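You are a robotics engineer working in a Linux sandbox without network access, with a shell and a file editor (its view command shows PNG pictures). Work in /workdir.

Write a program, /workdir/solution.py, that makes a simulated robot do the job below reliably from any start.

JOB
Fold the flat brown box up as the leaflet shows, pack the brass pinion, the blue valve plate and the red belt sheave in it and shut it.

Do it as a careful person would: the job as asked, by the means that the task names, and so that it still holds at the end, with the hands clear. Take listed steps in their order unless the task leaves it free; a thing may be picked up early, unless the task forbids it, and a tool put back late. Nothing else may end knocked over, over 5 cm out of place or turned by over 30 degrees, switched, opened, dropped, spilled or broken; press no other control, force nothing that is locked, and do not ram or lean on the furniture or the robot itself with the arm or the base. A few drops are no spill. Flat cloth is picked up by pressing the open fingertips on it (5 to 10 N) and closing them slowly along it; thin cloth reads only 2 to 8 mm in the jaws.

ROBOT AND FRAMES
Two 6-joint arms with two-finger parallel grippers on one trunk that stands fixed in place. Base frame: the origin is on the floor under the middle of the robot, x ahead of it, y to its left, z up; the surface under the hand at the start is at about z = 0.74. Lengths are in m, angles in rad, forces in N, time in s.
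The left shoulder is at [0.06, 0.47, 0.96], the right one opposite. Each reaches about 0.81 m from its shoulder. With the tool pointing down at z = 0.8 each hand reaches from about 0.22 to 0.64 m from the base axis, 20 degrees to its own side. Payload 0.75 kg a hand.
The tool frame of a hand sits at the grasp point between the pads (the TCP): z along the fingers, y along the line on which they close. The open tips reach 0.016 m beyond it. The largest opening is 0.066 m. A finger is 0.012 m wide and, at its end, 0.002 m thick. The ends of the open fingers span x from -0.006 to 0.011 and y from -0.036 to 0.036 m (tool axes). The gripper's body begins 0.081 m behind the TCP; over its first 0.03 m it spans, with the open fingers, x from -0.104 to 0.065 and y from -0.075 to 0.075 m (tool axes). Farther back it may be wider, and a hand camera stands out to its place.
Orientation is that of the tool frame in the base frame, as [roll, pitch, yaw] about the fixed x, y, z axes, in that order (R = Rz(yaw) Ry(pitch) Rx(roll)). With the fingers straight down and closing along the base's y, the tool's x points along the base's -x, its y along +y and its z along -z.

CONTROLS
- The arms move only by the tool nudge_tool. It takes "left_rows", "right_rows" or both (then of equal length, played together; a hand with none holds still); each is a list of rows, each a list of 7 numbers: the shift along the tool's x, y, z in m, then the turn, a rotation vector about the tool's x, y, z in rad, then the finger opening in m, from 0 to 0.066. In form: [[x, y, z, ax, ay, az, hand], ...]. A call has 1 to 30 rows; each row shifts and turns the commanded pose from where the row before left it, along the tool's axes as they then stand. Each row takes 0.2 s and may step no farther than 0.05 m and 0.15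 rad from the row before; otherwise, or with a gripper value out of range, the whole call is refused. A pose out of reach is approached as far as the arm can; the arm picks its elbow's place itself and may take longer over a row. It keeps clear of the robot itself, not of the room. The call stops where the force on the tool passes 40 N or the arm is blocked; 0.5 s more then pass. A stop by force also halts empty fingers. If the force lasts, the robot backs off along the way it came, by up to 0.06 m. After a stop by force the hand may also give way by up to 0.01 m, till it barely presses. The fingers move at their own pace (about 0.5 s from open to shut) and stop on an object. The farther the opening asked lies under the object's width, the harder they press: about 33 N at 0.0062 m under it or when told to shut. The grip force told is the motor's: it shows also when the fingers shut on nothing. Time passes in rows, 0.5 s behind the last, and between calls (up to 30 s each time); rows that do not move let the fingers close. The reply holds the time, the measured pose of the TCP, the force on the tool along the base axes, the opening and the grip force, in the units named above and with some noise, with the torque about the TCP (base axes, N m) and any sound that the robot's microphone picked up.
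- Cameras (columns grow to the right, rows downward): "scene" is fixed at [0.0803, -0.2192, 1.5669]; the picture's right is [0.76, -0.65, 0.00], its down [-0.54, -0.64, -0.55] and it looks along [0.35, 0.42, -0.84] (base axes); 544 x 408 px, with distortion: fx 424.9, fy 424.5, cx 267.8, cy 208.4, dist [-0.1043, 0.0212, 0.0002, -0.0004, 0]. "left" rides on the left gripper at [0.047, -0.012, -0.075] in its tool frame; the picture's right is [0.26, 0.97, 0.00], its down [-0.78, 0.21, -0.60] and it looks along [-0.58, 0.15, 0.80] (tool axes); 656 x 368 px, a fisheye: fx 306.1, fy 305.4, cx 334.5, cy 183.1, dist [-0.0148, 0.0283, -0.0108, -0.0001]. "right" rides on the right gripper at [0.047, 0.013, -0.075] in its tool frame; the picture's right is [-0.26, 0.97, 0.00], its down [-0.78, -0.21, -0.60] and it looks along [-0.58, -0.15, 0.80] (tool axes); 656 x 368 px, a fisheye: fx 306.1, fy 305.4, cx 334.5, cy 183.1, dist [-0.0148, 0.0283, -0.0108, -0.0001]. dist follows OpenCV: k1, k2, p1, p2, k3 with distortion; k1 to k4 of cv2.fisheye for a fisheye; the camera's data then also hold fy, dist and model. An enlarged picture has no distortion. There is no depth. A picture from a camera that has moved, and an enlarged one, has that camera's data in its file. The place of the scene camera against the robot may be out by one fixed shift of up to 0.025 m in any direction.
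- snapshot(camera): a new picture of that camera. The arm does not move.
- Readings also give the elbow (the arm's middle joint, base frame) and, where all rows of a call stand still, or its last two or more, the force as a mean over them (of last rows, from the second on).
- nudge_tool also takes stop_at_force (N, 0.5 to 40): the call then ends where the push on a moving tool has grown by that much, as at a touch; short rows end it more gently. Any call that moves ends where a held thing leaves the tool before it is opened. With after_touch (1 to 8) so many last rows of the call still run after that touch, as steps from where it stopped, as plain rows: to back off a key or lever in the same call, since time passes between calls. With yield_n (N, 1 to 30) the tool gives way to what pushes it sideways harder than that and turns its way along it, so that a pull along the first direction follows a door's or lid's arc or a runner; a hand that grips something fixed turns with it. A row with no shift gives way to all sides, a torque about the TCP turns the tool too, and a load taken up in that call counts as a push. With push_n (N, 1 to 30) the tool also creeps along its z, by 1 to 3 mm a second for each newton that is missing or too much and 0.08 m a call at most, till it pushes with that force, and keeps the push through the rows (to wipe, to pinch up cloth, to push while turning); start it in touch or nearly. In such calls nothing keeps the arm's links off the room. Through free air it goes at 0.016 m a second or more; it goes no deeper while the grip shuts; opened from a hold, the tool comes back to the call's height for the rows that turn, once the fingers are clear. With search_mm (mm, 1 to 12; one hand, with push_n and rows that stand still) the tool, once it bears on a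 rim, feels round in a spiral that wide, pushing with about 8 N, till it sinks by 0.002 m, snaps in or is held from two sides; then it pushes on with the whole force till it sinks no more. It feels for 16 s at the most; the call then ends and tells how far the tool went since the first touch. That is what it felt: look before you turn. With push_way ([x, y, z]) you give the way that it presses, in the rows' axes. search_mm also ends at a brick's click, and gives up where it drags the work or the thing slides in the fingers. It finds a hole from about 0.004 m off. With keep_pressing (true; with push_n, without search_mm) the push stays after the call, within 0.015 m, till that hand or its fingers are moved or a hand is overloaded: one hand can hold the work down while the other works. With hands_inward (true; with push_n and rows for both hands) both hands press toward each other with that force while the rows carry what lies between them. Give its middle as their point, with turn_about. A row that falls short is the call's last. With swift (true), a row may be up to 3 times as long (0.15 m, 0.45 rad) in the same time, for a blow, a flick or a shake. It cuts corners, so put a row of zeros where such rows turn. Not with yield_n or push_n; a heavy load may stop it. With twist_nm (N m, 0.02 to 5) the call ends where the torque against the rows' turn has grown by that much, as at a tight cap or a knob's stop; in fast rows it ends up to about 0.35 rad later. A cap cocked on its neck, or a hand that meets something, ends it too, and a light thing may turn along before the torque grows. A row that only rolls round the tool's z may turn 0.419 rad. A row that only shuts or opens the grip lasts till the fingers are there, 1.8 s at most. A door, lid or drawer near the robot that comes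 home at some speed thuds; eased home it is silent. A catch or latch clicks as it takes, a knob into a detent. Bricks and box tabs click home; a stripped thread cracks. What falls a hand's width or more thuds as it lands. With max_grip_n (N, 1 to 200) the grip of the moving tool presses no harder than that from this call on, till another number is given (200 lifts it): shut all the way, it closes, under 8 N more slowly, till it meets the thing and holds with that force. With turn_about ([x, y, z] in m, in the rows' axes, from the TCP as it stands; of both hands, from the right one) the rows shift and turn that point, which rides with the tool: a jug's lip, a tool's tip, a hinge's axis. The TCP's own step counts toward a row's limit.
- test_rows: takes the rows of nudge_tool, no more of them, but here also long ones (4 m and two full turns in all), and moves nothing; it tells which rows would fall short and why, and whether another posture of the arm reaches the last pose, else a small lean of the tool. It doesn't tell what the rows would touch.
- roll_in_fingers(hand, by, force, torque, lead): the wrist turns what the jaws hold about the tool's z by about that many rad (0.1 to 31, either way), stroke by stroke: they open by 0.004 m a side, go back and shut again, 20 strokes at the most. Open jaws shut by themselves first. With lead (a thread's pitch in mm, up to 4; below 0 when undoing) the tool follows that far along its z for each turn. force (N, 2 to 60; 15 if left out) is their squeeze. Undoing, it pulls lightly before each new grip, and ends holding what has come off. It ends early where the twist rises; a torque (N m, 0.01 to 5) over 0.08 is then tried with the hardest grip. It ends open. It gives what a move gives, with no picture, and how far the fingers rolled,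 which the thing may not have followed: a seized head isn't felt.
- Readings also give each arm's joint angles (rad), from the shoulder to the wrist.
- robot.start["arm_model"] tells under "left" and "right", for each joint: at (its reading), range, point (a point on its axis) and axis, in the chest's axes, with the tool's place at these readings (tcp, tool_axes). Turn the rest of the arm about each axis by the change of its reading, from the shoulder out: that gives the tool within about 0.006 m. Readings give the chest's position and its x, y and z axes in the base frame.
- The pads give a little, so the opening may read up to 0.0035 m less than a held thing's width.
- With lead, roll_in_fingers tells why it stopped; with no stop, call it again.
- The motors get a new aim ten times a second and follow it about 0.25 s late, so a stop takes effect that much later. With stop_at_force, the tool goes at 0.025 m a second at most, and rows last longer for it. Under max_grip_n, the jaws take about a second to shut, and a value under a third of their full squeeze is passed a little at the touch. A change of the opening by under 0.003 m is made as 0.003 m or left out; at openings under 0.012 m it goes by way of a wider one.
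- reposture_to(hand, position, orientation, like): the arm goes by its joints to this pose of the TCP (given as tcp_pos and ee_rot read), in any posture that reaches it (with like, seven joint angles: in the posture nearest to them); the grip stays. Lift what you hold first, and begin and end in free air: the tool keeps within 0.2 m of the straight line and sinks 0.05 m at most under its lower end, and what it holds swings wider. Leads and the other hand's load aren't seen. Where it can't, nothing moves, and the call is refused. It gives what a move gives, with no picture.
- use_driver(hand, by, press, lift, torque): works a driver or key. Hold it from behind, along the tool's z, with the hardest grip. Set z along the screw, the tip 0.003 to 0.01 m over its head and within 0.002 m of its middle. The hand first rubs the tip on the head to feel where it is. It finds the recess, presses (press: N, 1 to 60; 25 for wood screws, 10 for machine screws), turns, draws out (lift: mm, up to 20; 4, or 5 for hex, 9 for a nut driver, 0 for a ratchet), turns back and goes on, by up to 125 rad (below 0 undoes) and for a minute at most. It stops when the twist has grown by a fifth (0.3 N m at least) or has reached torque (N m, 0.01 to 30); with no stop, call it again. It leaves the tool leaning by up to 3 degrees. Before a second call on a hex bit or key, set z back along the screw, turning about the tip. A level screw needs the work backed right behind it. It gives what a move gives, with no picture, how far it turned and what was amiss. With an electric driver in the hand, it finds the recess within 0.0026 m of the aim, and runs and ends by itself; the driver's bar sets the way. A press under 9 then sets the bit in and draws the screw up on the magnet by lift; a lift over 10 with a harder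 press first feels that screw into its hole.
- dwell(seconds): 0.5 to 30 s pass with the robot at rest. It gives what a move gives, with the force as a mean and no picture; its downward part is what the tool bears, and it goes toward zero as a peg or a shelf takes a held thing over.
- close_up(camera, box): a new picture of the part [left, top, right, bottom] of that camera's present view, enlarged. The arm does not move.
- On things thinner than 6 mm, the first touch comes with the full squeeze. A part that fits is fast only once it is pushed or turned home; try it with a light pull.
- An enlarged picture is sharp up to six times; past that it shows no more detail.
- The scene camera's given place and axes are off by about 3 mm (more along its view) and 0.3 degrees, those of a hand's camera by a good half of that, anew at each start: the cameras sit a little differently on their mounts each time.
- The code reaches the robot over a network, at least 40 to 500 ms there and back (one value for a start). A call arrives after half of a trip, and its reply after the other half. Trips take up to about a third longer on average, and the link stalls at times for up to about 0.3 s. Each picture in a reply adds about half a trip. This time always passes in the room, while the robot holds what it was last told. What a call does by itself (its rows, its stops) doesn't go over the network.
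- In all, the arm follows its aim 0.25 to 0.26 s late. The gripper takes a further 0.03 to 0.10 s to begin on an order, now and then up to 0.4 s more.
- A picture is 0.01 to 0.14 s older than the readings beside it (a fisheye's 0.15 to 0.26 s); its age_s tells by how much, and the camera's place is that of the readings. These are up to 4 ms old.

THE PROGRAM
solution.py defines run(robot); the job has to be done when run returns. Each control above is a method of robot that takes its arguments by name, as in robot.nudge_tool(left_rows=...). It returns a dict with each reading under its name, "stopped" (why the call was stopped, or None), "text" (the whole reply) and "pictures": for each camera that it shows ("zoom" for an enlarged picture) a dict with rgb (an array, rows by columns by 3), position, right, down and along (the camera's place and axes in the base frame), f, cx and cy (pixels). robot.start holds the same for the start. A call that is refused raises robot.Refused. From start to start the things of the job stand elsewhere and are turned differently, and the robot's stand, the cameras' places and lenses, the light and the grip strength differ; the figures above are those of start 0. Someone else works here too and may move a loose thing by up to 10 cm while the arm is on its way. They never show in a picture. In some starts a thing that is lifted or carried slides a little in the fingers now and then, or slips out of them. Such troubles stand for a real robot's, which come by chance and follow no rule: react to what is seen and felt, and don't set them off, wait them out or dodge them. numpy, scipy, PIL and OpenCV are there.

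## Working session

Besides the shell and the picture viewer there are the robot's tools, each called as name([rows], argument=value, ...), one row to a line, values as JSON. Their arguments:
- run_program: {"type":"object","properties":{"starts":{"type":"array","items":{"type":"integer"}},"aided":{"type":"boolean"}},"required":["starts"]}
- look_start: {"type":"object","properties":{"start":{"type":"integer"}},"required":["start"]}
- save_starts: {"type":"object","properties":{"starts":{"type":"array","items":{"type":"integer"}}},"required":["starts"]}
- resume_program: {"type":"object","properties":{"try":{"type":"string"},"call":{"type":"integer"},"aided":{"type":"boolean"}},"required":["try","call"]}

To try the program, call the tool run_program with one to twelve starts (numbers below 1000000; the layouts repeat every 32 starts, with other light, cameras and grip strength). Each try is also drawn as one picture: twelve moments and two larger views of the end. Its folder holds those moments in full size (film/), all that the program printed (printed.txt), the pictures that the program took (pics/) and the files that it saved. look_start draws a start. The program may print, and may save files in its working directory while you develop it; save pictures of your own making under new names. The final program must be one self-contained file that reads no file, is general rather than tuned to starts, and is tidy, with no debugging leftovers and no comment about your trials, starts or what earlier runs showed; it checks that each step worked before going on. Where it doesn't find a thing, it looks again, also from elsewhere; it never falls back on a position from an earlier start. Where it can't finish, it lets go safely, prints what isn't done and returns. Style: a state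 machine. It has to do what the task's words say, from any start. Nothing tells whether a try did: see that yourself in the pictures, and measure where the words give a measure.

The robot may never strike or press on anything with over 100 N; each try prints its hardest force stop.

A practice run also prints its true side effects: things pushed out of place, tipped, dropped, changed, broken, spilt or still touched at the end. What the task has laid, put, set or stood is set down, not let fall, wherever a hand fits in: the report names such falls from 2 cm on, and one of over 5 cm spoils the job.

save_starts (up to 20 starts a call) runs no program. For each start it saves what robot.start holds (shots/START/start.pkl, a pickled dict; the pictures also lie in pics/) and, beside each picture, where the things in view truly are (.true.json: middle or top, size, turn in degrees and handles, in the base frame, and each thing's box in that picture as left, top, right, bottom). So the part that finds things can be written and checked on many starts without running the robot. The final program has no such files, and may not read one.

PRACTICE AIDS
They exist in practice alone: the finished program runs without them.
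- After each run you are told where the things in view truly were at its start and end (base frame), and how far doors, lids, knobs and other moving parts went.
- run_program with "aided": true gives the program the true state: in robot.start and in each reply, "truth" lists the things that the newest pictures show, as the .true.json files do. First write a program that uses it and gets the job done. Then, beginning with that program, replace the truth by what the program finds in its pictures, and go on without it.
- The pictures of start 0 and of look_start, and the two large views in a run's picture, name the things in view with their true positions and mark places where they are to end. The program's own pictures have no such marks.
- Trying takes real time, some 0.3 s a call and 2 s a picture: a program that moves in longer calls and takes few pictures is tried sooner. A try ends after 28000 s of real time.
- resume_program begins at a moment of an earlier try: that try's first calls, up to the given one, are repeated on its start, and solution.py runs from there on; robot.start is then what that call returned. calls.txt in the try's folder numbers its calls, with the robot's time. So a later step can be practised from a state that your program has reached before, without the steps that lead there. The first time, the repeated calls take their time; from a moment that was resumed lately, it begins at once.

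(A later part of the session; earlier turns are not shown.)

run_program(starts=[0,4,5,6,8,11], aided=true)

```text
start 0: the program ran to its end; ended at 678 s after 320 calls; force stops 0; side effects: none; picture: runs/082_start0/film.png
truly, at the start (base frame, m): flat brown box middle [0.436, 0.18, 0.741], turned 21.0 degrees; brass pinion middle [0.35, -0.041, 0.749], turned -85.0 degrees; flat brown box inside top [0.436, 0.182, 0.743], turned 21.0 degrees; blue valve plate middle [0.382, -0.143, 0.749], turned -67.0 degrees; red belt sheave middle [0.464, -0.098, 0.749], turned -1.0 degrees; flat brown box left side middle [0.33, 0.139, 0.741], turned to 0.0 degrees (shut 90.0, open 0.0); flat brown box left back ear middle [0.294, 0.231, 0.741], turned to 0.0 degrees (shut 90.0, open 0.0); flat brown box left front ear middle [0.366, 0.044, 0.741], turned to -0.0 degrees (shut 90.0, open 0.0); flat brown box back wall middle [0.401, 0.273, 0.741], turned to -0.0 degrees (shut 90.0, open 0.0); flat brown box front wall middle [0.472, 0.087, 0.741], turned to -0.0 degrees (shut 90.0, open 0.0); flat brown box wall top middle [0.481, 0.063, 0.741], turned to -0.0 degrees (shut 90.0, open 0.0); flat brown box left lid wing middle [0.269, 0.326, 0.741], turned to 0.0 degrees (shut 90.0, open 0.0); flat brown box inner wall middle [0.49, 0.039, 0.741], turned to 0.0 degrees (shut 90.0, open 0.0); flat brown box lid middle [0.367, 0.36, 0.741], turned to 0.0 degrees (shut 90.0, open 0.0); flat brown box right side middle [0.543, 0.221, 0.741], turned to 0.0 degrees (shut 90.0, open 0.0); flat brown box right back ear middle [0.507, 0.313, 0.741], turned to 0.0 degrees (shut 90.0, open 0.0)
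truly, at the end (base frame, m): flat brown box middle [0.408, -0.151, 0.741], turned 7.0 degrees; brass pinion middle [0.373, -0.179, 0.752], turned -45.0 degrees; flat brown box inside top [0.407, -0.149, 0.743], turned 7.0 degrees; blue valve plate middle [0.441, -0.147, 0.752], turned -82.0 degrees; red belt sheave middle [0.367, -0.128, 0.752], turned 54.0 degrees; flat brown box wall top middle [0.416, -0.224, 0.787], turned to 86.0 degrees (shut 90.0, open 0.0); flat brown box inner wall middle [0.416, -0.22, 0.765], turned to 93.1 degrees (shut 90.0, open 0.0); flat brown box front wall middle [0.417, -0.227, 0.764], turned to 89.4 degrees (shut 90.0, open 0.0); flat brown box left side middle [0.317, -0.162, 0.764], turned to 89.7 degrees (shut 90.0, open 0.0); flat brown box left back ear middle [0.333, -0.087, 0.764], turned to 91.6 degrees (shut 90.0, open 0.0); flat brown box right side middle [0.498, -0.14, 0.764], turned to 91.6 degrees (shut 90.0, open 0.0); flat brown box left lid wing middle [0.304, -0.019, 0.827], turned to 87.3 degrees (shut 90.0, open 0.0); flat brown box lid flap middle [0.387, 0.028, 0.89], turned to 77.7 degrees (shut 90.0, open 0.0); flat brown box right back ear middle [0.464, -0.073, 0.763], turned to 94.8 degrees (shut 90.0, open 0.0); flat brown box lid middle [0.389, 0.004, 0.816], turned to 42.3 degrees (shut 90.0, open 0.0); flat brown box back wall middle [0.396, -0.053, 0.748], turned to 16.9 degrees (shut 90.0, open 0.0)
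truly, parts that move: flat brown box left side turns from 90 (shut) to 0 (open) degrees: 0 at the start, 0 to 150.9 on the way, 89.7 at the end; flat brown box left back ear turns from 90 (shut) to 0 (open) degrees: 0 at the start, -45.9 to 161.9 on the way, 91.6 at the end; flat brown box left front ear turns from 90 (shut) to 0 (open) degrees: -0 at the start, -46 to 163.7 on the way, 90.3 at the end; flat brown box back wall turns from 90 (shut) to 0 (open) degrees: -0 at the start, -0 to 91 on the way, 16.9 at the end; flat brown box front wall turns from 90 (shut) to 0 (open) degrees: -0 at the start, -0 to 90.7 on the way, 89.4 at the end; flat brown box wall top turns from 90 (shut) to 0 (open) degrees: -0 at the start, -0.1 to 96.4 on the way, 86 at the end; flat brown box left lid wing turns from 90 (shut) to 0 (open) degrees: 0 at the start, 0 to 155.5 on the way, 87.3 at the end; flat brown box inner wall turns from 90 (shut) to 0 (open) degrees: 0 at the start, -0.8 to 108.6 on the way, 93.1 at the end
Trying to shut the lid: the lid did not stay down
Trying to shut the lid: the lid did not stay down
Trying to shut the lid: the fingertips have slid on the card
Trying to shut the lid: the lid did not stay down
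Not done: shut the lid
fS=92 nS=90 fFE=90 nFE=90 fBE=95 nBE=92 FW=89 WT=86 IW=93 BW=17 L=42 fW=91 nW=87 FL=78 real 1852

start 4: the program ran to its end; ended at 639 s after 302 calls; force stops 0; side effects: none; picture: runs/082_start4/film.png
truly, at the start (base frame, m): flat brown box middle [0.392, 0.004, 0.741], turned -28.0 degrees; brass pinion middle [0.326, -0.302, 0.749], turned 19.0 degrees; flat brown box inside top [0.393, 0.006, 0.743], turned -28.0 degrees; blue valve plate middle [0.509, -0.22, 0.749], turned -106.0 degrees; red belt sheave middle [0.584, -0.29, 0.749], turned -176.0 degrees; flat brown box left side middle [0.292, 0.059, 0.741], turned to 0.0 degrees (shut 90.0, open 0.0); flat brown box front wall middle [0.345, -0.083, 0.741], turned to -0.0 degrees (shut 90.0, open 0.0); flat brown box wall top middle [0.333, -0.106, 0.741], turned to -0.0 degrees (shut 90.0, open 0.0); flat brown box left front ear middle [0.244, -0.031, 0.741], turned to -0.0 degrees (shut 90.0, open 0.0); flat brown box back wall middle [0.44, 0.091, 0.741], turned to -0.0 degrees (shut 90.0, open 0.0); flat brown box inner wall middle [0.321, -0.128, 0.741], turned to 0.0 degrees (shut 90.0, open 0.0); flat brown box left back ear middle [0.339, 0.145, 0.741], turned to 0.0 degrees (shut 90.0, open 0.0); flat brown box right side middle [0.493, -0.05, 0.741], turned to 0.0 degrees (shut 90.0, open 0.0); flat brown box right front ear middle [0.444, -0.14, 0.741], turned to -0.0 degrees (shut 90.0, open 0.0); flat brown box right back ear middle [0.54, 0.037, 0.741], turned to 0.0 degrees (shut 90.0, open 0.0); flat brown box lid middle [0.485, 0.174, 0.741], turned to 0.0 degrees (shut 90.0, open 0.0)
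truly, at the end (base frame, m): flat brown box middle [0.41, -0.082, 0.741], turned 6.0 degrees; brass pinion middle [0.377, -0.114, 0.752], turned 83.0 degrees; flat brown box inside top [0.409, -0.081, 0.743], turned 6.0 degrees; blue valve plate middle [0.44, -0.079, 0.752], turned -85.0 degrees; red belt sheave middle [0.37, -0.055, 0.752], turned -99.0 degrees; flat brown box wall top middle [0.417, -0.155, 0.787], turned to 87.0 degrees (shut 90.0, open 0.0); flat brown box front wall middle [0.417, -0.159, 0.764], turned to 89.4 degrees (shut 90.0, open 0.0); flat brown box left side middle [0.318, -0.091, 0.764], turned to 89.7 degrees (shut 90.0, open 0.0); flat brown box lid flap middle [0.398, 0.037, 0.911], turned to 86.3 degrees (shut 90.0, open 0.0); flat brown box right side middle [0.5, -0.073, 0.764], turned to 90.8 degrees (shut 90.0, open 0.0); flat brown box left lid wing middle [0.311, 0.018, 0.842], turned to 87.6 degrees (shut 90.0, open 0.0); flat brown box left back ear middle [0.336, -0.016, 0.764], turned to 90.4 degrees (shut 90.0, open 0.0); flat brown box lid middle [0.397, 0.043, 0.836], turned to 48.6 degrees (shut 90.0, open 0.0); flat brown box right lid wing middle [0.485, 0.036, 0.842], turned to 89.6 degrees (shut 90.0, open 0.0); flat brown box right back ear middle [0.468, -0.004, 0.764], turned to 93.3 degrees (shut 90.0, open 0.0); flat brown box back wall middle [0.4, 0.013, 0.754], turned to 32.2 degrees (shut 90.0, open 0.0)
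truly, parts that move: flat brown box left side turns from 90 (shut) to 0 (open) degrees: 0 at the start, 0 to 149.6 on the way, 89.7 at the end; flat brown box front wall turns from 90 (shut) to 0 (open) degrees: -0 at the start, -0 to 90.7 on the way, 89.4 at the end; flat brown box wall top turns from 90 (shut) to 0 (open) degrees: -0 at the start, -0.1 to 87 on the way, 87 at the end; flat brown box left front ear turns from 90 (shut) to 0 (open) degrees: -0 at the start, -40.6 to 161.4 on the way, 90.8 at the end; flat brown box back wall turns from 90 (shut) to 0 (open) degrees: -0 at the start, -0.1 to 90.7 on the way, 32.2 at the end; flat brown box inner wall turns from 90 (shut) to 0 (open) degrees: 0 at the start, -0.2 to 108.9 on the way, 92.1 at the end; flat brown box left back ear turns from 90 (shut) to 0 (open) degrees: 0 at the start, -40.6 to 159.7 on the way, 90.4 at the end; flat brown box right side turns from 90 (shut) to 0 (open) degrees: 0 at the start, 0 to 154.3 on the way, 90.8 at the end
Trying to shut the lid: the lid did not stay down
Trying to shut the lid: the lid did not stay down
Trying to shut the lid: the lid did not stay down
Trying to shut the lid: the lid meets something on its way down
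Not done: shut the lid
fS=91 nS=90 fFE=90 nFE=91 fBE=93 nBE=90 FW=89 WT=87 IW=92 BW=32 L=49 fW=90 nW=88 FL=86 real 1808

start 5: the program ran to its end; ended at 680 s after 302 calls; force stops 0; side effects: none; picture: runs/082_start5/film.png
truly, at the start (base frame, m): flat brown box middle [0.503, 0.198, 0.741], turned 3.0 degrees; brass pinion middle [0.339, -0.046, 0.749], turned -150.0 degrees; flat brown box inside top [0.503, 0.2, 0.743], turned 3.0 degrees; blue valve plate middle [0.48, -0.083, 0.749], turned -146.0 degrees; red belt sheave middle [0.397, -0.179, 0.749], turned -103.0 degrees; flat brown box left front ear middle [0.394, 0.091, 0.741], turned to -0.0 degrees (shut 90.0, open 0.0); flat brown box left side middle [0.389, 0.193, 0.741], turned to 0.0 degrees (shut 90.0, open 0.0); flat brown box inner wall middle [0.51, 0.048, 0.741], turned to 0.0 degrees (shut 90.0, open 0.0); flat brown box wall top middle [0.509, 0.073, 0.741], turned to -0.0 degrees (shut 90.0, open 0.0); flat brown box left back ear middle [0.384, 0.292, 0.741], turned to 0.0 degrees (shut 90.0, open 0.0); flat brown box front wall middle [0.507, 0.099, 0.741], turned to -0.0 degrees (shut 90.0, open 0.0); flat brown box back wall middle [0.498, 0.298, 0.741], turned to -0.0 degrees (shut 90.0, open 0.0); flat brown box left lid wing middle [0.389, 0.389, 0.741], turned to 0.0 degrees (shut 90.0, open 0.0)
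truly, at the end (base frame, m): flat brown box middle [0.387, -0.015, 0.741], turned 0.0 degrees; flat brown box wall top middle [0.388, -0.089, 0.787], turned to 86.4 degrees (shut 90.0, open 0.0); flat brown box front wall middle [0.388, -0.092, 0.764], turned to 89.4 degrees (shut 90.0, open 0.0); flat brown box inner wall middle [0.388, -0.085, 0.765], turned to 93.3 degrees (shut 90.0, open 0.0); flat brown box lid flap middle [0.388, -0.081, 0.768], turned to 85.9 degrees (shut 90.0, open 0.0); flat brown box lid middle [0.387, -0.008, 0.786], turned to 93.0 degrees (shut 90.0, open 0.0); flat brown box left lid wing middle [0.3, -0.011, 0.769], turned to 90.4 degrees (shut 90.0, open 0.0); flat brown box left side middle [0.296, -0.015, 0.764], turned to 91.2 degrees (shut 90.0, open 0.0); flat brown box right side middle [0.478, -0.015, 0.764], turned to 91.0 degrees (shut 90.0, open 0.0); flat brown box back wall middle [0.387, 0.063, 0.764], turned to 87.2 degrees (shut 90.0, open 0.0); leaflet middle [0.746, 0.208, 0.873], turned -85.0 degrees
truly, parts that move: flat brown box left front ear turns from 90 (shut) to 0 (open) degrees: -0 at the start, -55.1 to 163.6 on the way, 90.8 at the end; flat brown box left side turns from 90 (shut) to 0 (open) degrees: 0 at the start, 0 to 153.6 on the way, 91.2 at the end; flat brown box inner wall turns from 90 (shut) to 0 (open) degrees: 0 at the start, 0 to 100.6 on the way, 93.3 at the end; flat brown box wall top turns from 90 (shut) to 0 (open) degrees: -0 at the start, -0.1 to 92.4 on the way, 86.4 at the end; flat brown box left back ear turns from 90 (shut) to 0 (open) degrees: 0 at the start, -55.1 to 164.2 on the way, 89.4 at the end; flat brown box front wall turns from 90 (shut) to 0 (open) degrees: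 -0 at the start, -0 to 90.6 on the way, 89.4 at the end; flat brown box back wall turns from 90 (shut) to 0 (open) degrees: -0 at the start, -0.1 to 90.7 on the way, 87.2 at the end; flat brown box left lid wing turns from 90 (shut) to 0 (open) degrees: 0 at the start, 0 to 155.7 on the way, 90.4 at the end
Trying to raise the back wall: the back wall did not come up
The box is folded, packed and shut.
fS=91 nS=91 fFE=90 nFE=91 fBE=89 nBE=89 FW=89 WT=86 IW=93 BW=87 L=93 fW=92 nW=90 FL=86 real 1803

start 6: the program ran to its end; ended at 480 s after 240 calls; force stops 0; side effects: none; picture: runs/082_start6/film.png
truly, at the start (base frame, m): flat brown box middle [0.382, 0.317, 0.741], turned 2.0 degrees; brass pinion middle [0.418, 0.002, 0.749], turned 59.0 degrees; flat brown box inside top [0.382, 0.319, 0.743], turned 2.0 degrees; blue valve plate middle [0.515, 0.026, 0.749], turned 59.0 degrees; red belt sheave middle [0.465, -0.183, 0.749], turned -172.0 degrees; flat brown box right side middle [0.497, 0.321, 0.741], turned to 0.0 degrees (shut 90.0, open 0.0); flat brown box back wall middle [0.379, 0.417, 0.741], turned to -0.0 degrees (shut 90.0, open 0.0); flat brown box inner wall middle [0.388, 0.167, 0.741], turned to 0.0 degrees (shut 90.0, open 0.0); flat brown box right back ear middle [0.493, 0.42, 0.741], turned to 0.0 degrees (shut 90.0, open 0.0); flat brown box front wall middle [0.386, 0.218, 0.741], turned to -0.0 degrees (shut 90.0, open 0.0); flat brown box right front ear middle [0.5, 0.22, 0.741], turned to -0.0 degrees (shut 90.0, open 0.0); flat brown box wall top middle [0.387, 0.192, 0.741], turned to -0.0 degrees (shut 90.0, open 0.0); flat brown box left side middle [0.268, 0.313, 0.741], turned to 0.0 degrees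 (shut 90.0, open 0.0); flat brown box left back ear middle [0.265, 0.412, 0.741], turned to 0.0 degrees (shut 90.0, open 0.0); flat brown box lid middle [0.376, 0.511, 0.741], turned to 0.0 degrees (shut 90.0, open 0.0); flat brown box left front ear middle [0.272, 0.212, 0.741], turned to -0.0 degrees (shut 90.0, open 0.0)
truly, at the end (base frame, m): flat brown box middle [0.414, -0.128, 0.741], turned -7.0 degrees; brass pinion middle [0.375, -0.151, 0.752], turned 89.0 degrees; flat brown box inside top [0.414, -0.127, 0.743], turned -7.0 degrees; blue valve plate middle [0.448, -0.131, 0.752], turned 85.0 degrees; red belt sheave middle [0.382, -0.094, 0.752], turned -125.0 degrees; flat brown box wall top middle [0.405, -0.201, 0.787], turned to 82.6 degrees (shut 90.0, open 0.0); flat brown box inner wall middle [0.405, -0.197, 0.765], turned to 96.4 degrees (shut 90.0, open 0.0); flat brown box front wall middle [0.404, -0.205, 0.764], turned to 89.4 degrees (shut 90.0, open 0.0); flat brown box left side middle [0.323, -0.117, 0.764], turned to 90.3 degrees (shut 90.0, open 0.0); flat brown box right side middle [0.504, -0.14, 0.764], turned to 91.7 degrees (shut 90.0, open 0.0); flat brown box left back ear middle [0.358, -0.048, 0.764], turned to 90.8 degrees (shut 90.0, open 0.0); flat brown box lid flap middle [0.45, 0.149, 0.775], turned to 1.1 degrees (shut 90.0, open 0.0); flat brown box right back ear middle [0.488, -0.066, 0.763], turned to 94.0 degrees (shut 90.0, open 0.0); flat brown box back wall middle [0.427, -0.03, 0.743], turned to 4.5 degrees (shut 90.0, open 0.0); flat brown box left lid wing middle [0.335, 0.078, 0.759], turned to 0.2 degrees (shut 90.0, open 0.0); flat brown box lid middle [0.438, 0.062, 0.758], turned to 5.9 degrees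 (shut 90.0, open 0.0)
truly, parts that move: flat brown box right side turns from 90 (shut) to 0 (open) degrees: 0 at the start, 0 to 157.3 on the way, 91.7 at the end; flat brown box back wall turns from 90 (shut) to 0 (open) degrees: -0 at the start, -0 to 26.4 on the way, 4.5 at the end; flat brown box inner wall turns from 90 (shut) to 0 (open) degrees: 0 at the start, 0 to 106.9 on the way, 96.4 at the end; flat brown box right back ear turns from 90 (shut) to 0 (open) degrees: 0 at the start, -64.9 to 169.3 on the way, 94 at the end; flat brown box front wall turns from 90 (shut) to 0 (open) degrees: -0 at the start, -0 to 89.8 on the way, 89.4 at the end; flat brown box right front ear turns from 90 (shut) to 0 (open) degrees: -0 at the start, -67.5 to 164.2 on the way, 89.6 at the end; flat brown box wall top turns from 90 (shut) to 0 (open) degrees: -0 at the start, -0.1 to 93.3 on the way, 82.6 at the end; flat brown box left side turns from 90 (shut) to 0 (open) degrees: 0 at the start, 0 to 152.1 on the way, 90.3 at the end
Trying to fold the lid's wings: the left arm meets a joint limit at [0.533 0.06  0.82 ]
Trying to fold the lid's wings: the left arm does not reach [0.536 0.059 0.82 ]
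Trying to fold the lid's wings: the left arm does not reach [0.539 0.056 0.82 ]
Trying to fold the lid's wings: the left arm does not reach [0.539 0.056 0.82 ]
Not done: fold the lid's wings, fold the lid's flap, shut the lid
fS=92 nS=90 fFE=90 nFE=90 fBE=94 nBE=91 FW=89 WT=83 IW=96 BW=4 L=6 fW=0 nW=0 FL=1 real 1167

start 8: the program ran to its end; ended at 638 s after 276 calls; force stops 2, the hardest at 49 N; side effects: none; picture: runs/082_start8/film.png
truly, at the start (base frame, m): flat brown box middle [0.468, 0.15, 0.741], turned 29.0 degrees; brass pinion middle [0.416, -0.27, 0.749], turned 176.0 degrees; flat brown box inside top [0.467, 0.151, 0.743], turned 29.0 degrees; blue valve plate middle [0.653, -0.144, 0.749], turned 161.0 degrees; red belt sheave middle [0.4, -0.167, 0.749], turned -12.0 degrees; flat brown box left front ear middle [0.418, 0.005, 0.741], turned to -0.0 degrees (shut 90.0, open 0.0); flat brown box left side middle [0.368, 0.094, 0.741], turned to 0.0 degrees (shut 90.0, open 0.0); flat brown box left back ear middle [0.32, 0.18, 0.741], turned to 0.0 degrees (shut 90.0, open 0.0); flat brown box back wall middle [0.419, 0.236, 0.741], turned to -0.0 degrees (shut 90.0, open 0.0); flat brown box inner wall middle [0.542, 0.018, 0.741], turned to 0.0 degrees (shut 90.0, open 0.0); flat brown box left lid wing middle [0.281, 0.27, 0.741], turned to 0.0 degrees (shut 90.0, open 0.0); flat brown box wall top middle [0.529, 0.041, 0.741], turned to -0.0 degrees (shut 90.0, open 0.0); flat brown box front wall middle [0.517, 0.063, 0.741], turned to -0.0 degrees (shut 90.0, open 0.0); flat brown box lid middle [0.373, 0.318, 0.741], turned to 0.0 degrees (shut 90.0, open 0.0); flat brown box right side middle [0.567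, 0.206, 0.741], turned to 0.0 degrees (shut 90.0, open 0.0); flat brown box right back ear middle [0.519, 0.292, 0.741], turned to 0.0 degrees (shut 90.0, open 0.0)
truly, at the end (base frame, m): flat brown box middle [0.419, -0.124, 0.741], turned 8.0 degrees; brass pinion middle [0.389, -0.153, 0.752], turned -115.0 degrees; flat brown box inside top [0.419, -0.122, 0.743], turned 8.0 degrees; blue valve plate middle [0.451, -0.119, 0.752], turned -81.0 degrees; red belt sheave middle [0.378, -0.094, 0.752], turned 44.0 degrees; flat brown box wall top middle [0.429, -0.196, 0.786], turned to 92.2 degrees (shut 90.0, open 0.0); flat brown box front wall middle [0.429, -0.2, 0.764], turned to 89.4 degrees (shut 90.0, open 0.0); flat brown box inner wall middle [0.428, -0.193, 0.764], turned to 86.9 degrees (shut 90.0, open 0.0); flat brown box left side middle [0.328, -0.136, 0.764], turned to 89.4 degrees (shut 90.0, open 0.0); flat brown box left back ear middle [0.343, -0.061, 0.764], turned to 93.3 degrees (shut 90.0, open 0.0); flat brown box right side middle [0.509, -0.111, 0.764], turned to 90.9 degrees (shut 90.0, open 0.0); flat brown box lid flap middle [0.381, 0.155, 0.769], turned to 1.0 degrees (shut 90.0, open 0.0); flat brown box right back ear middle [0.475, -0.045, 0.764], turned to 95.5 degrees (shut 90.0, open 0.0); flat brown box back wall middle [0.406, -0.025, 0.743], turned to 3.0 degrees (shut 90.0, open 0.0); flat brown box right lid wing middle [0.478, 0.079, 0.772], turned to 92.7 degrees (shut 90.0, open 0.0); flat brown box lid middle [0.393, 0.067, 0.755], turned to 5.9 degrees (shut 90.0, open 0.0)
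truly, parts that move: flat brown box left front ear turns from 90 (shut) to 0 (open) degrees: -0 at the start, -45.5 to 161.9 on the way, 89.6 at the end; flat brown box left side turns from 90 (shut) to 0 (open) degrees: 0 at the start, 0 to 150.9 on the way, 89.4 at the end; flat brown box left back ear turns from 90 (shut) to 0 (open) degrees: 0 at the start, -45.4 to 164 on the way, 93.3 at the end; flat brown box back wall turns from 90 (shut) to 0 (open) degrees: -0 at the start, -0.1 to 87.9 on the way, 3 at the end; flat brown box inner wall turns from 90 (shut) to 0 (open) degrees: 0 at the start, 0 to 100.2 on the way, 86.9 at the end; flat brown box left lid wing turns from 90 (shut) to 0 (open) degrees: 0 at the start, 0 to 11.8 on the way, 11.8 at the end; flat brown box wall top turns from 90 (shut) to 0 (open) degrees: -0 at the start, -0.1 to 97.5 on the way, 92.2 at the end; flat brown box front wall turns from 90 (shut) to 0 (open) degrees: -0 at the start, -0 to 89.6 on the way, 89.4 at the end
Trying to fold the lid's wings: a move was cut short:  [5.061, -0.175]
right joints allow a turn about the tool's z of: [1.047, -5.061]
chest position: [-0.0004, -0.0001,
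Trying to fold the lid's wings: a move was cut short: stopped in row 30 (right hand): the force on the tool passed its limit at 42 N (the readings are from after the stop
Trying to fold the lid's wings: a move was cut short: ow a turn about the tool's z of: [1.047, -5.061]
chest position: [-0.0004, 0.0, 0.96]
chest axes: [[1.0, 0.0, 0.0004
Trying to fold the lid's wings: a move was cut short: stopped in row 30 (right hand): the force on the tool passed its limit at 49 N (the readings are from after the stop
Not done: fold the lid's wings, fold the lid's flap, shut the lid
fS=91 nS=89 fFE=90 nFE=90 fBE=96 nBE=93 FW=89 WT=92 IW=87 BW=3 L=6 fW=93 nW=12 FL=1 real 1590

start 11: the program ran to its end; ended at 536 s after 250 calls; force stops 0; side effects: none; picture: runs/082_start11/film.png
truly, at the start (base frame, m): flat brown box middle [0.371, 0.237, 0.741], turned -39.0 degrees; brass pinion middle [0.511, -0.174, 0.749], turned 161.0 degrees; flat brown box inside top [0.372, 0.239, 0.743], turned -39.0 degrees; blue valve plate middle [0.48, -0.252, 0.749], turned -8.0 degrees; red belt sheave middle [0.47, -0.067, 0.749], turned -22.0 degrees; flat brown box front wall middle [0.308, 0.161, 0.741], turned to -0.0 degrees (shut 90.0, open 0.0); flat brown box right side middle [0.459, 0.165, 0.741], turned to 0.0 degrees (shut 90.0, open 0.0); flat brown box wall top middle [0.291, 0.141, 0.741], turned to -0.0 degrees (shut 90.0, open 0.0); flat brown box right front ear middle [0.394, 0.086, 0.741], turned to -0.0 degrees (shut 90.0, open 0.0); flat brown box inner wall middle [0.275, 0.121, 0.741], turned to 0.0 degrees (shut 90.0, open 0.0); flat brown box back wall middle [0.434, 0.314, 0.741], turned to -0.0 degrees (shut 90.0, open 0.0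); flat brown box right back ear middle [0.521, 0.241, 0.741], turned to 0.0 degrees (shut 90.0, open 0.0); flat brown box left side middle [0.282, 0.31, 0.741], turned to 0.0 degrees (shut 90.0, open 0.0); flat brown box left front ear middle [0.218, 0.231, 0.741], turned to -0.0 degrees (shut 90.0, open 0.0); flat brown box left back ear middle [0.345, 0.386, 0.741], turned to 0.0 degrees (shut 90.0, open 0.0); flat brown box lid middle [0.493, 0.387, 0.741], turned to 0.0 degrees (shut 90.0, open 0.0)
truly, at the end (base frame, m): flat brown box middle [0.414, -0.126, 0.741], turned -2.0 degrees; brass pinion middle [0.379, -0.148, 0.752], turned -147.0 degrees; flat brown box inside top [0.414, -0.125, 0.743], turned -2.0 degrees; blue valve plate middle [0.449, -0.124, 0.752], turned 90.0 degrees; red belt sheave middle [0.384, -0.093, 0.752], turned 28.0 degrees; flat brown box wall top middle [0.412, -0.2, 0.787], turned to 89.8 degrees (shut 90.0, open 0.0); flat brown box front wall middle [0.412, -0.203, 0.764], turned to 89.4 degrees (shut 90.0, open 0.0); flat brown box inner wall middle [0.412, -0.196, 0.764], turned to 89.3 degrees (shut 90.0, open 0.0); flat brown box left side middle [0.323, -0.123, 0.764], turned to 89.3 degrees (shut 90.0, open 0.0); flat brown box right side middle [0.505, -0.129, 0.764], turned to 91.6 degrees (shut 90.0, open 0.0); flat brown box left back ear middle [0.35, -0.051, 0.764], turned to 90.5 degrees (shut 90.0, open 0.0); flat brown box lid flap middle [0.423, 0.155, 0.763], turned to 1.1 degrees (shut 90.0, open 0.0); flat brown box right back ear middle [0.482, -0.057, 0.763], turned to 94.7 degrees (shut 90.0, open 0.0); flat brown box back wall middle [0.417, -0.027, 0.743], turned to 3.2 degrees (shut 90.0, open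 0.0); flat brown box left lid wing middle [0.316, 0.072, 0.753], turned to 0.2 degrees (shut 90.0, open 0.0); flat brown box lid middle [0.42, 0.066, 0.752], turned to 3.6 degrees (shut 90.0, open 0.0)
truly, parts that move: flat brown box front wall turns from 90 (shut) to 0 (open) degrees: -0 at the start, -0 to 89.6 on the way, 89.4 at the end; flat brown box right side turns from 90 (shut) to 0 (open) degrees: 0 at the start, 0 to 157.2 on the way, 91.6 at the end; flat brown box wall top turns from 90 (shut) to 0 (open) degrees: -0 at the start, -0.1 to 98 on the way, 89.8 at the end; flat brown box right front ear turns from 90 (shut) to 0 (open) degrees: -0 at the start, -67.1 to 164.5 on the way, 89.6 at the end; flat brown box inner wall turns from 90 (shut) to 0 (open) degrees: 0 at the start, 0 to 99.9 on the way, 89.3 at the end; flat brown box back wall turns from 90 (shut) to 0 (open) degrees: -0 at the start, -0 to 38.4 on the way, 3.2 at the end; flat brown box right back ear turns from 90 (shut) to 0 (open) degrees: 0 at the start, -64.6 to 169.6 on the way, 94.7 at the end; flat brown box left side turns from 90 (shut) to 0 (open) degrees: 0 at the start, 0 to 150.3 on the way, 89.3 at the end
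Trying to fold the lid's wings: the left arm meets a joint limit at [0.539 0.089 0.746]
Trying to fold the lid's wings: the left arm meets a joint limit at [0.539 0.089 0.746]
Trying to fold the lid's wings: the left arm meets a joint limit at [0.539 0.089 0.746]
Trying to fold the lid's wings: the left arm meets a joint limit at [0.539 0.089 0.746]
Not done: fold the lid's wings, fold the lid's flap, shut the lid
fS=92 nS=89 fFE=90 nFE=90 fBE=95 nBE=90 FW=89 WT=90 IW=89 BW=3 L=4 fW=8 nW=0 FL=1 real 1307
```

```bash
cd /workdir && mkdir -p dev/old/c9 && cp dev/*.py dev/old/c9/; for s in 0 4 5; do echo "=== $s"; dev/out 082_start$s "## call .* BACK_WALL" 210 | grep -v seen | grep -v "^   down\|^   shut \|^   set"; done
```

```text
=== 0
## call 151 BACK_WALL real 750
look 156 [397, 184, 41] m0.02 t=305 d[ 3 -1]-0 @[0.387, -0.008]3 nFE=90/86
   top WT=86 IW=93 L=26 @=[0.389, -0.007]2T3 | l [0 -19 203] e[0 2 -8] F[-5 9 -1] g65.8 | r [-2 -76 47] e[-2 -3 -3] F[0 0 17] g0.0
look 165 [428, 162, 86] m0.00 t=338 d[ 2 -3]0 @[0.389, -0.007]2 TILT1 BW=0/42 L=12/10
## call 165 PACK real 862
look 170 [369, 154, 215] m0.03 t=346 d[1 0]1 @[0.389, -0.007]2 BW=37/40
## call 203 WINGS real 996
look 208 [424, 416, 103] m0.05 t=418 d[ 3 -3]-0 @[0.408, -0.119]3 BW=37/36
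look 215 [354, 156, 88] m0.01 t=436 d[ 3 -3]-0 @[0.412, -0.124]2 fFE=90/87 BW=-0/-0 L=0/1
look 219 [357, 135, 94] m0.01 t=444 d[ 2 -2]-0 @[0.414, -0.125]3 WT=86/86 fW=9/8
   short -3.1 BW=0 L=0 fW=162 @=[0.415, -0.124]4 | l [47 224 16] e[0 3 -3] F[4 -1 5] g30.0
   peak  | l [47 223 17] e[0 2 -3] F[-1 2 0] g29.8
look 226 [364, 145, 89] m0.00 t=460 d[ 3 -2]-0 @[0.415, -0.124]4 fW=93/95
look 230 [332, 132, 81] m0.00 t=464 d[ 3 -1]-0 @[0.415, -0.124]4
look 234 [346, 118, 73] m0.00 t=471 d[ 3 -1]0 @[0.415, -0.124]3 nW=17/18
   short 0.7 fW=93 nW=155 | l [-49 218 19] e[-2 -3 0] F[-6 2 6] g30.0
   peak  | l [-49 218 18] e[-2 -3 -1] F[-6 2 6] g30.0
look 241 [401, 87, 61] m0.00 t=487 d[ 3 -2]0 @[0.415, -0.124]3 nW=90/89
## call 241 FLAP real 1269
look 246 [452, 116, 27] m0.00 t=496 d[ 2 -1]1 @[0.415, -0.124]3
look 250 [432, 112, 41] m0.01 t=504 d[ 3 -2]0 @[0.414, -0.125]3 FL=31/28
   short -2.1 nW=90 FL=96 | l [38 252 31] e[-2 -2 -1] F[-7 10 2] g24.8
   peak  | l [38 252 31] e[-2 -2 -1] F[-2 4 2] g24.8
look 256 [437, 162, 53] m0.01 t=516 d[ 3 -2]0 @[0.414, -0.125]3 FL=54/53
## call 256 SHUT real 1375
look 261 [428, 459, 75] m0.02 t=528 d[3 0]-0 @[0.386, -0.01]4 BW=4/4 L=4/4
   swung 62.3 fBE=90 BW=85 L=75 FL=54 @=[0.379, 0.031]5 | l [-4 -14 96] e[-4 -1 -2] F[0 -3 4] g0.0 | r [-2 -122 141] e[-2 2 -1] F[-6 -5 0] g36.0
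   in fBE=100 nBE=100 BW=91 L=85 FL=37 @=[0.387, 0.015]4 | l [10 73 50] e[10 -6 18] F[-1 7 8] g0.0 | r [-10 -33 67] e[-10 14  2] F[1 2 3] g36.0
look 271 [386, 161, 224] m0.27 t=564 d[ 4 -1]-1 @[0.381, 0.037]8 fBE=89/94 nBE=89/92 BW=50/87 L=50/90 FL=51/87(6)
!! Trying to shut the lid: the lid did not stay down
look 275 [568, 347, 170] m0.03 t=567 d[ 3 -2]-0 @[0.381, 0.037]8 BW=50/48 L=50/53 FL=51/49
## call 275 SHUT real 1549
look 280 [433, 340, 76] m0.00 t=577 d[ 3 -2]-0 @[0.381, 0.037]8
   swung 59.9 fBE=92 nBE=102 BW=72 L=60 fW=91 nW=87 FL=51 @=[0.397, -0.019]5 | l [4 -13 100] e[4 0 2] F[1 0 7] g0.0 | r [-3 -122 141] e[-3 1 0] F[-7 -5 0] g36.0
   in nBE=88 BW=37 L=45 FL=101 @=[0.406, -0.069]6 | l [-5 71 33] e[-5 -8 1] F[1 2 -2] g0.0 | r [-11 -31 67] e[-11 16  2] F[1 0 4] g36.0
look 289 [358, 290, 284] m0.18 t=606 d[ 3 -1]0 @[0.406, -0.069]6 fBE=92/94 BW=11/85 L=47/92 fW=91/95 nW=87/90 FL=80/83(6)
!! Trying to shut the lid: the lid did not stay down
look 293 [256, 43, 123] m0.12 t=609 d[-2 35]0 @[0.406, -0.069]6 BW=11/38 L=47/40 FL=80/57(4)
## call 293 SHUT real 1681
look 298 [455, 354, 47] m0.22 t=621 d[3 0]0 @[0.406, -0.069]6 WT=86/84 BW=11/12 L=47/46
!! Trying to shut the lid: the fingertips have slid on the card
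look 302 [599, 423, 385] m0.02 t=630 d[2 0]0 @[0.406, -0.069]6
## call 302 SHUT real 1715
look 307 [492, 330, 75] m0.01 t=642 d[ 3 -1]-0 @[0.388, -0.011]7
   swung 65.1 fBE=95 nBE=92 BW=28 L=53 FL=80 @=[0.408, -0.151]7 | l [-2 -11 89] e[-2 2 -9] F[0 -1 3] g0.0 | r [-3 -120 140] e[-3 3 -1] F[-7 -3 0] g36.0
   in BW=20 L=48 FL=77 | l [-6 71 33] e[-6 -8 1] F[0 0 -2] g0.0 | r [-10 -31 66] e[-10 16  0] F[0 1 3] g36.0
look 316 [237, 0, 278] m0.18 t=674 d[ 2 -2]-0 @[0.408, -0.151]7 fBE=95/94 nBE=92/92 BW=17/87 L=42/90 FL=78/87(6)
!! Trying to shut the lid: the lid did not stay down
look 320 [278, 54, 72] m0.08 t=677 d[-5 53]-0 @[0.408, -0.151]7 BW=17/45 L=42/39 FL=78/57(4)
!! Not done: shut the lid
!! fS=92 nS=90 fFE=90 nFE=90 fBE=95 nBE=92 FW=89 WT=86 IW=93 BW=17 L=42 fW=91 nW=87 FL=78 real 1852
=== 4
## call 138 BACK_WALL real 697
look 143 [370, 180, 38] m0.02 t=272 d[ 5 -3]-0 @[0.383, -0.005]2
   top WT=83 IW=96 L=56 @=[0.384, -0.005]2T3 | l [1 -17 203] e[1 3 -7] F[-5 8 0] g66.1 | r [-1 -74 51] e[-1 -1 1] F[0 -1 19] g0.0
look 152 [344, 196, 73] m0.00 t=305 d[ 7 -4]-1 @[0.384, -0.005]2 TILT2 BW=0/34 L=26/22
## call 152 PACK real 804
look 157 [228, 96, 236] m0.07 t=313 d[ 7 -1]0 @[0.383, -0.006]2 BW=24/33
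## call 183 WINGS real 923
look 188 [329, 302, 62] m0.09 t=374 d[ 6 -5]-1 @[0.409, -0.117]3 BW=24/24 L=25/25
look 195 [412, 147, 91] m0.03 t=392 d[ 5 -4]-0 @[0.41, -0.119]2 BW=-0/-0 L=0/1
look 199 [398, 136, 86] m0.03 t=399 d[ 4 -4]-1 @[0.411, -0.119]3 fW=11/13
   short -3.6 BW=0 L=0 fW=162 @=[0.411, -0.119]3 | l [45 220 16] e[-2 -1 -3] F[3 -1 5] g30.4
   peak  | l [45 220 16] e[-2 -1 -3] F[1 -1 -2] g30.4
look 206 [393, 135, 83] m0.02 t=415 d[ 4 -4]-1 @[0.411, -0.119]3 fW=93/94
look 210 [396, 125, 85] m0.02 t=419 d[ 4 -4]-1 @[0.411, -0.119]3
look 214 [383, 122, 54] m0.03 t=426 d[ 5 -5]-0 @[0.41, -0.119]2 nW=20/21
   short 0.0 fW=93 nW=155 | l [-49 217 18] e[-2 -4 -1] F[-6 1 6] g30.0
   peak  | l [-49 217 18] e[-2 -4 -1] F[-6 2 5] g30.0
look 221 [431, 80, 58] m0.02 t=442 d[ 5 -5]-0 @[0.41, -0.119]2 nW=91/89
## call 221 FLAP real 1194
look 226 [453, 120, 58] m0.01 t=451 d[ 5 -5]-0 @[0.41, -0.119]2
look 230 [441, 125, 60] m0.01 t=458 d[ 5 -4]-0 @[0.41, -0.119]2 FL=14/14
   short -1.6 nW=91 FL=97 | l [37 253 32] e[-3 -2 -1] F[-6 10 2] g24.3
   peak  | l [38 252 32] e[-2 -2 -1] F[-5 7 4] g23.9
look 236 [444, 165, 61] m0.01 t=471 d[ 5 -5]-0 @[0.41, -0.119]2 FL=55/54
## call 236 SHUT real 1291
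look 241 [365, 378, 57] m0.02 t=481 d[ 5 -3]-0 @[0.386, -0.009]2 WT=83/86 BW=4/5 L=6/6
   swung 63.5 fBE=89 BW=85 L=76 FL=55 @=[0.38, 0.03]3 | l [-5 -16 94] e[-5 -3 -4] F[1 -3 3] g0.0 | r [-2 -124 141] e[-2 -1 0] F[-7 -5 1] g36.1
   in fBE=93 BW=91 L=86 nW=89 FL=31 @=[0.387, 0.029]5 | l [9 70 51] e[9 -9 19] F[1 5 9] g0.0 | r [-10 -34 67] e[-10 13  2] F[0 1 3] g36.1
look 251 [201, 146, 274] m0.27 t=517 d[ 9 -1]-0 @[0.379, 0.056]8 fBE=89/92 nBE=88/90 BW=49/85 L=50/83 FL=55/88(6)
!! Trying to shut the lid: the lid did not stay down
look 255 [439, 303, 305] m0.03 t=519 d[ 7 -2]-0 @[0.379, 0.056]8 BW=49/49 L=50/51 FL=55/53
## call 255 SHUT real 1457
look 260 [400, 285, 58] m0.00 t=529 d[ 6 -3]-0 @[0.379, 0.056]8
   swung 59.7 fBE=95 nBE=101 BW=71 L=60 fW=91 FL=55 @=[0.398, -0.003]6 | l [4 -17 103] e[4 -4 5] F[1 -1 10] g0.0 | r [-3 -123 140] e[-3 0 -1] F[-8 -6 -1] g36.1
   in fBE=93 nBE=88 BW=37 L=47 FL=106 @=[0.411, -0.044]8 | l [-5 70 32] e[-5 -9 0] F[-2 2 -4] g0.0 | r [-13 -32 66] e[-13 15  1] F[-1 -1 4] g36.1
look 269 [52, 56, 118] m0.26 t=559 d[ 2 34]-4 @[0.411, -0.044]8 fBE=93/92 BW=20/86 L=47/91 fW=91/94 FL=82/87(6)
!! Trying to shut the lid: the lid did not stay down
look 273 [402, 228, 378] m0.13 t=562 d[ 5 -2]-0 @[0.411, -0.044]8 BW=20/25 L=47/44 FL=82/58
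## call 273 SHUT real 1586
look 278 [385, 208, 52] m0.02 t=574 d[ 6 -2]-0 @[0.388, -0.013]8 WT=87/86 IW=92/91 BW=21/23 L=47/46
   swung 63.0 fBE=95 nBE=94 WT=87 IW=92 BW=47 L=72 FL=82 @=[0.411, -0.1]6 | l [1 -14 94] e[1 -1 -4] F[1 -1 5] g0.0 | r [-3 -123 140] e[-3 0 -2] F[-8 -4 0] g36.1
   in fBE=93 nBE=90 BW=30 L=49 FL=94 @=[0.417, -0.118]7 | l [-8 70 31] e[-8 -9 -1] F[-2 2 -3] g0.0 | r [-10 -31 67] e[-10 16  1] F[1 2 3] g36.1
look 287 [226, 38, 240] m0.24 t=606 d[ 2 -3]0 @[0.417, -0.118]7 nBE=90/90 BW=21/86 L=47/90 nW=88/90 FL=86/87(6)
!! Trying to shut the lid: the lid did not stay down
look 291 [477, 256, 343] m0.07 t=609 d[ 4 -3]0 @[0.417, -0.118]7 nFE=91/86 BW=21/26 L=47/44 FL=86/54
## call 291 SHUT real 1717
look 296 [378, 201, 62] m0.03 t=621 d[ 6 -2]-1 @[0.388, -0.013]8 BW=22/24 L=47/46 FL=86/57
   swung 53.1 fBE=96 nBE=97 BW=55 L=67 FL=86 @=[0.41, -0.082]6 | l [12 -19 120] e[12 -5 22] F[2 3 18] g0.0 | r [-1 -123 140] e[-1 1 -1] F[-7 -6 -1] g36.1
!! Trying to shut the lid: the lid meets something on its way down
look 302 [468, 244, 283] m0.21 t=638 d[ 4 -2]-1 @[0.41, -0.082]6 BW=32/36 FL=86/54(7)
!! Not done: shut the lid
!! fS=91 nS=90 fFE=90 nFE=91 fBE=93 nBE=90 FW=89 WT=87 IW=92 BW=32 L=49 fW=90 nW=88 FL=86 real 1808
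=== 5
## call 169 BACK_WALL real 866
look 174 [321, 176, 51] m0.02 t=357 d[3 3]-0 @[0.386, -0.011]3
   top WT=86 IW=93 @=[0.391, -0.016]2 | l [-1 -20 202] e[-1 0 -9] F[-6 8 0] g66.0 | r [0 -75 50] e[0 -2 0] F[-1 -3 20] g0.0
look 183 [351, 264, 88] m0.00 t=391 d[2 2]-0 @[0.391, -0.016]2
!! Trying to raise the back wall: the back wall did not come up
look 188 [364, 447, 395] m0.00 t=401 d[2 2]-0 @[0.391, -0.015]2 nS=91/91 fFE=90/86 nFE=90/87
## call 188 BACK_WALL real 997
look 193 [322, 197, 55] m0.03 t=412 d[3 2]-0 @[0.391, -0.015]2
   top L=27 @=[0.391, -0.015]2T1 | l [1 -19 205] e[1 2 -5] F[-6 8 0] g66.0 | r [0 -73 50] e[0 0 0] F[0 0 19] g0.0
look 202 [349, 238, 118] m0.00 t=445 d[3 2]0 @[0.391, -0.015]2 BW=0/40 L=12/12
## call 202 PACK real 1097
look 207 [352, 224, 322] m0.00 t=454 d[3 2]0 @[0.391, -0.015]2 BW=40/39
## call 233 WINGS real 1225
look 238 [335, 457, 148] m0.06 t=522 d[3 2]0 @[0.408, -0.119]1 WT=86/85
look 245 [283, 162, 90] m0.00 t=540 d[2 2]0 @[0.412, -0.126]0 BW=-0/-0 L=0/0
look 249 [279, 143, 88] m0.00 t=549 d[2 2]-0 @[0.413, -0.126]1 fW=10/10
   short -2.8 BW=0 L=0 fW=162 @=[0.413, -0.125]1 | l [44 222 18] e[-3 1 -2] F[4 -2 6] g30.4
   peak  | l [44 222 18] e[-3 1 -1] F[4 -1 0] g29.9
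look 256 [294, 148, 85] m0.00 t=566 d[3 1]0 @[0.413, -0.125]1 fW=94/94
look 260 [279, 124, 86] m0.00 t=570 d[2 1]0 @[0.413, -0.125]1
look 264 [272, 120, 81] m0.00 t=579 d[3 1]0 @[0.412, -0.126]0 nW=10/10
   short 1.7 fW=94 nW=152 @=[0.413, -0.128]-1 | l [-49 217 20] e[-2 -3 1] F[-6 3 7] g30.1
   short 0.6 nW=156 | l [-48 218 19] e[-1 -3 0] F[-3 -1 4] g30.0
   peak  | l [-48 218 19] e[-1 -3 0] F[-2 -1 4] g30.0
look 272 [309, 96, 71] m0.01 t=598 d[2 1]0 @[0.413, -0.128]-1 nW=91/90
## call 272 FLAP real 1518
look 277 [274, 130, 61] m0.00 t=608 d[2 1]0 @[0.413, -0.128]-1
look 281 [258, 122, 61] m0.00 t=616 d[2 1]0 @[0.413, -0.128]-1 FL=8/9
   short -2.4 nW=91 FL=99 | l [42 252 35] e[2 -3 2] F[-5 9 4] g24.8
   peak  | l [42 252 34] e[2 -2 1] F[4 1 2] g24.5
look 287 [265, 149, 61] m0.00 t=630 d[2 1]0 @[0.413, -0.128]-1 FL=55/54
## call 287 SHUT real 1637
look 292 [372, 509, 69] m0.03 t=642 d[2 3]0 @[0.387, -0.015]0 BW=4/4 L=4/4
   swung 63.4 BW=91 L=64 FL=55 @=[0.387, -0.015]0 | l [-4 -15 94] e[-4 -2 -4] F[0 -2 4] g0.0 | r [-3 -123 142] e[-3 1 0] F[-7 -5 0] g36.0
   in fBE=89 nBE=89 BW=86 L=83 fW=92 FL=102 | l [-1 78 31] e[-1 -1 -1] F[-1 7 -2] g0.0 | r [1 -47 64] e[1 0 -1] F[1 -5 4] g37.3
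look 302 [359, 682, 351] m0.00 t=679 d[2 2]0 @[0.387, -0.015]0 fBE=89/95 nBE=89/93 BW=87/88 L=93/89 FL=86/90(6)
!! The box is folded, packed and shut.
!! fS=91 nS=91 fFE=90 nFE=91 fBE=89 nBE=89 FW=89 WT=86 IW=93 BW=87 L=93 fW=92 nW=90 FL=86 real 1803
```

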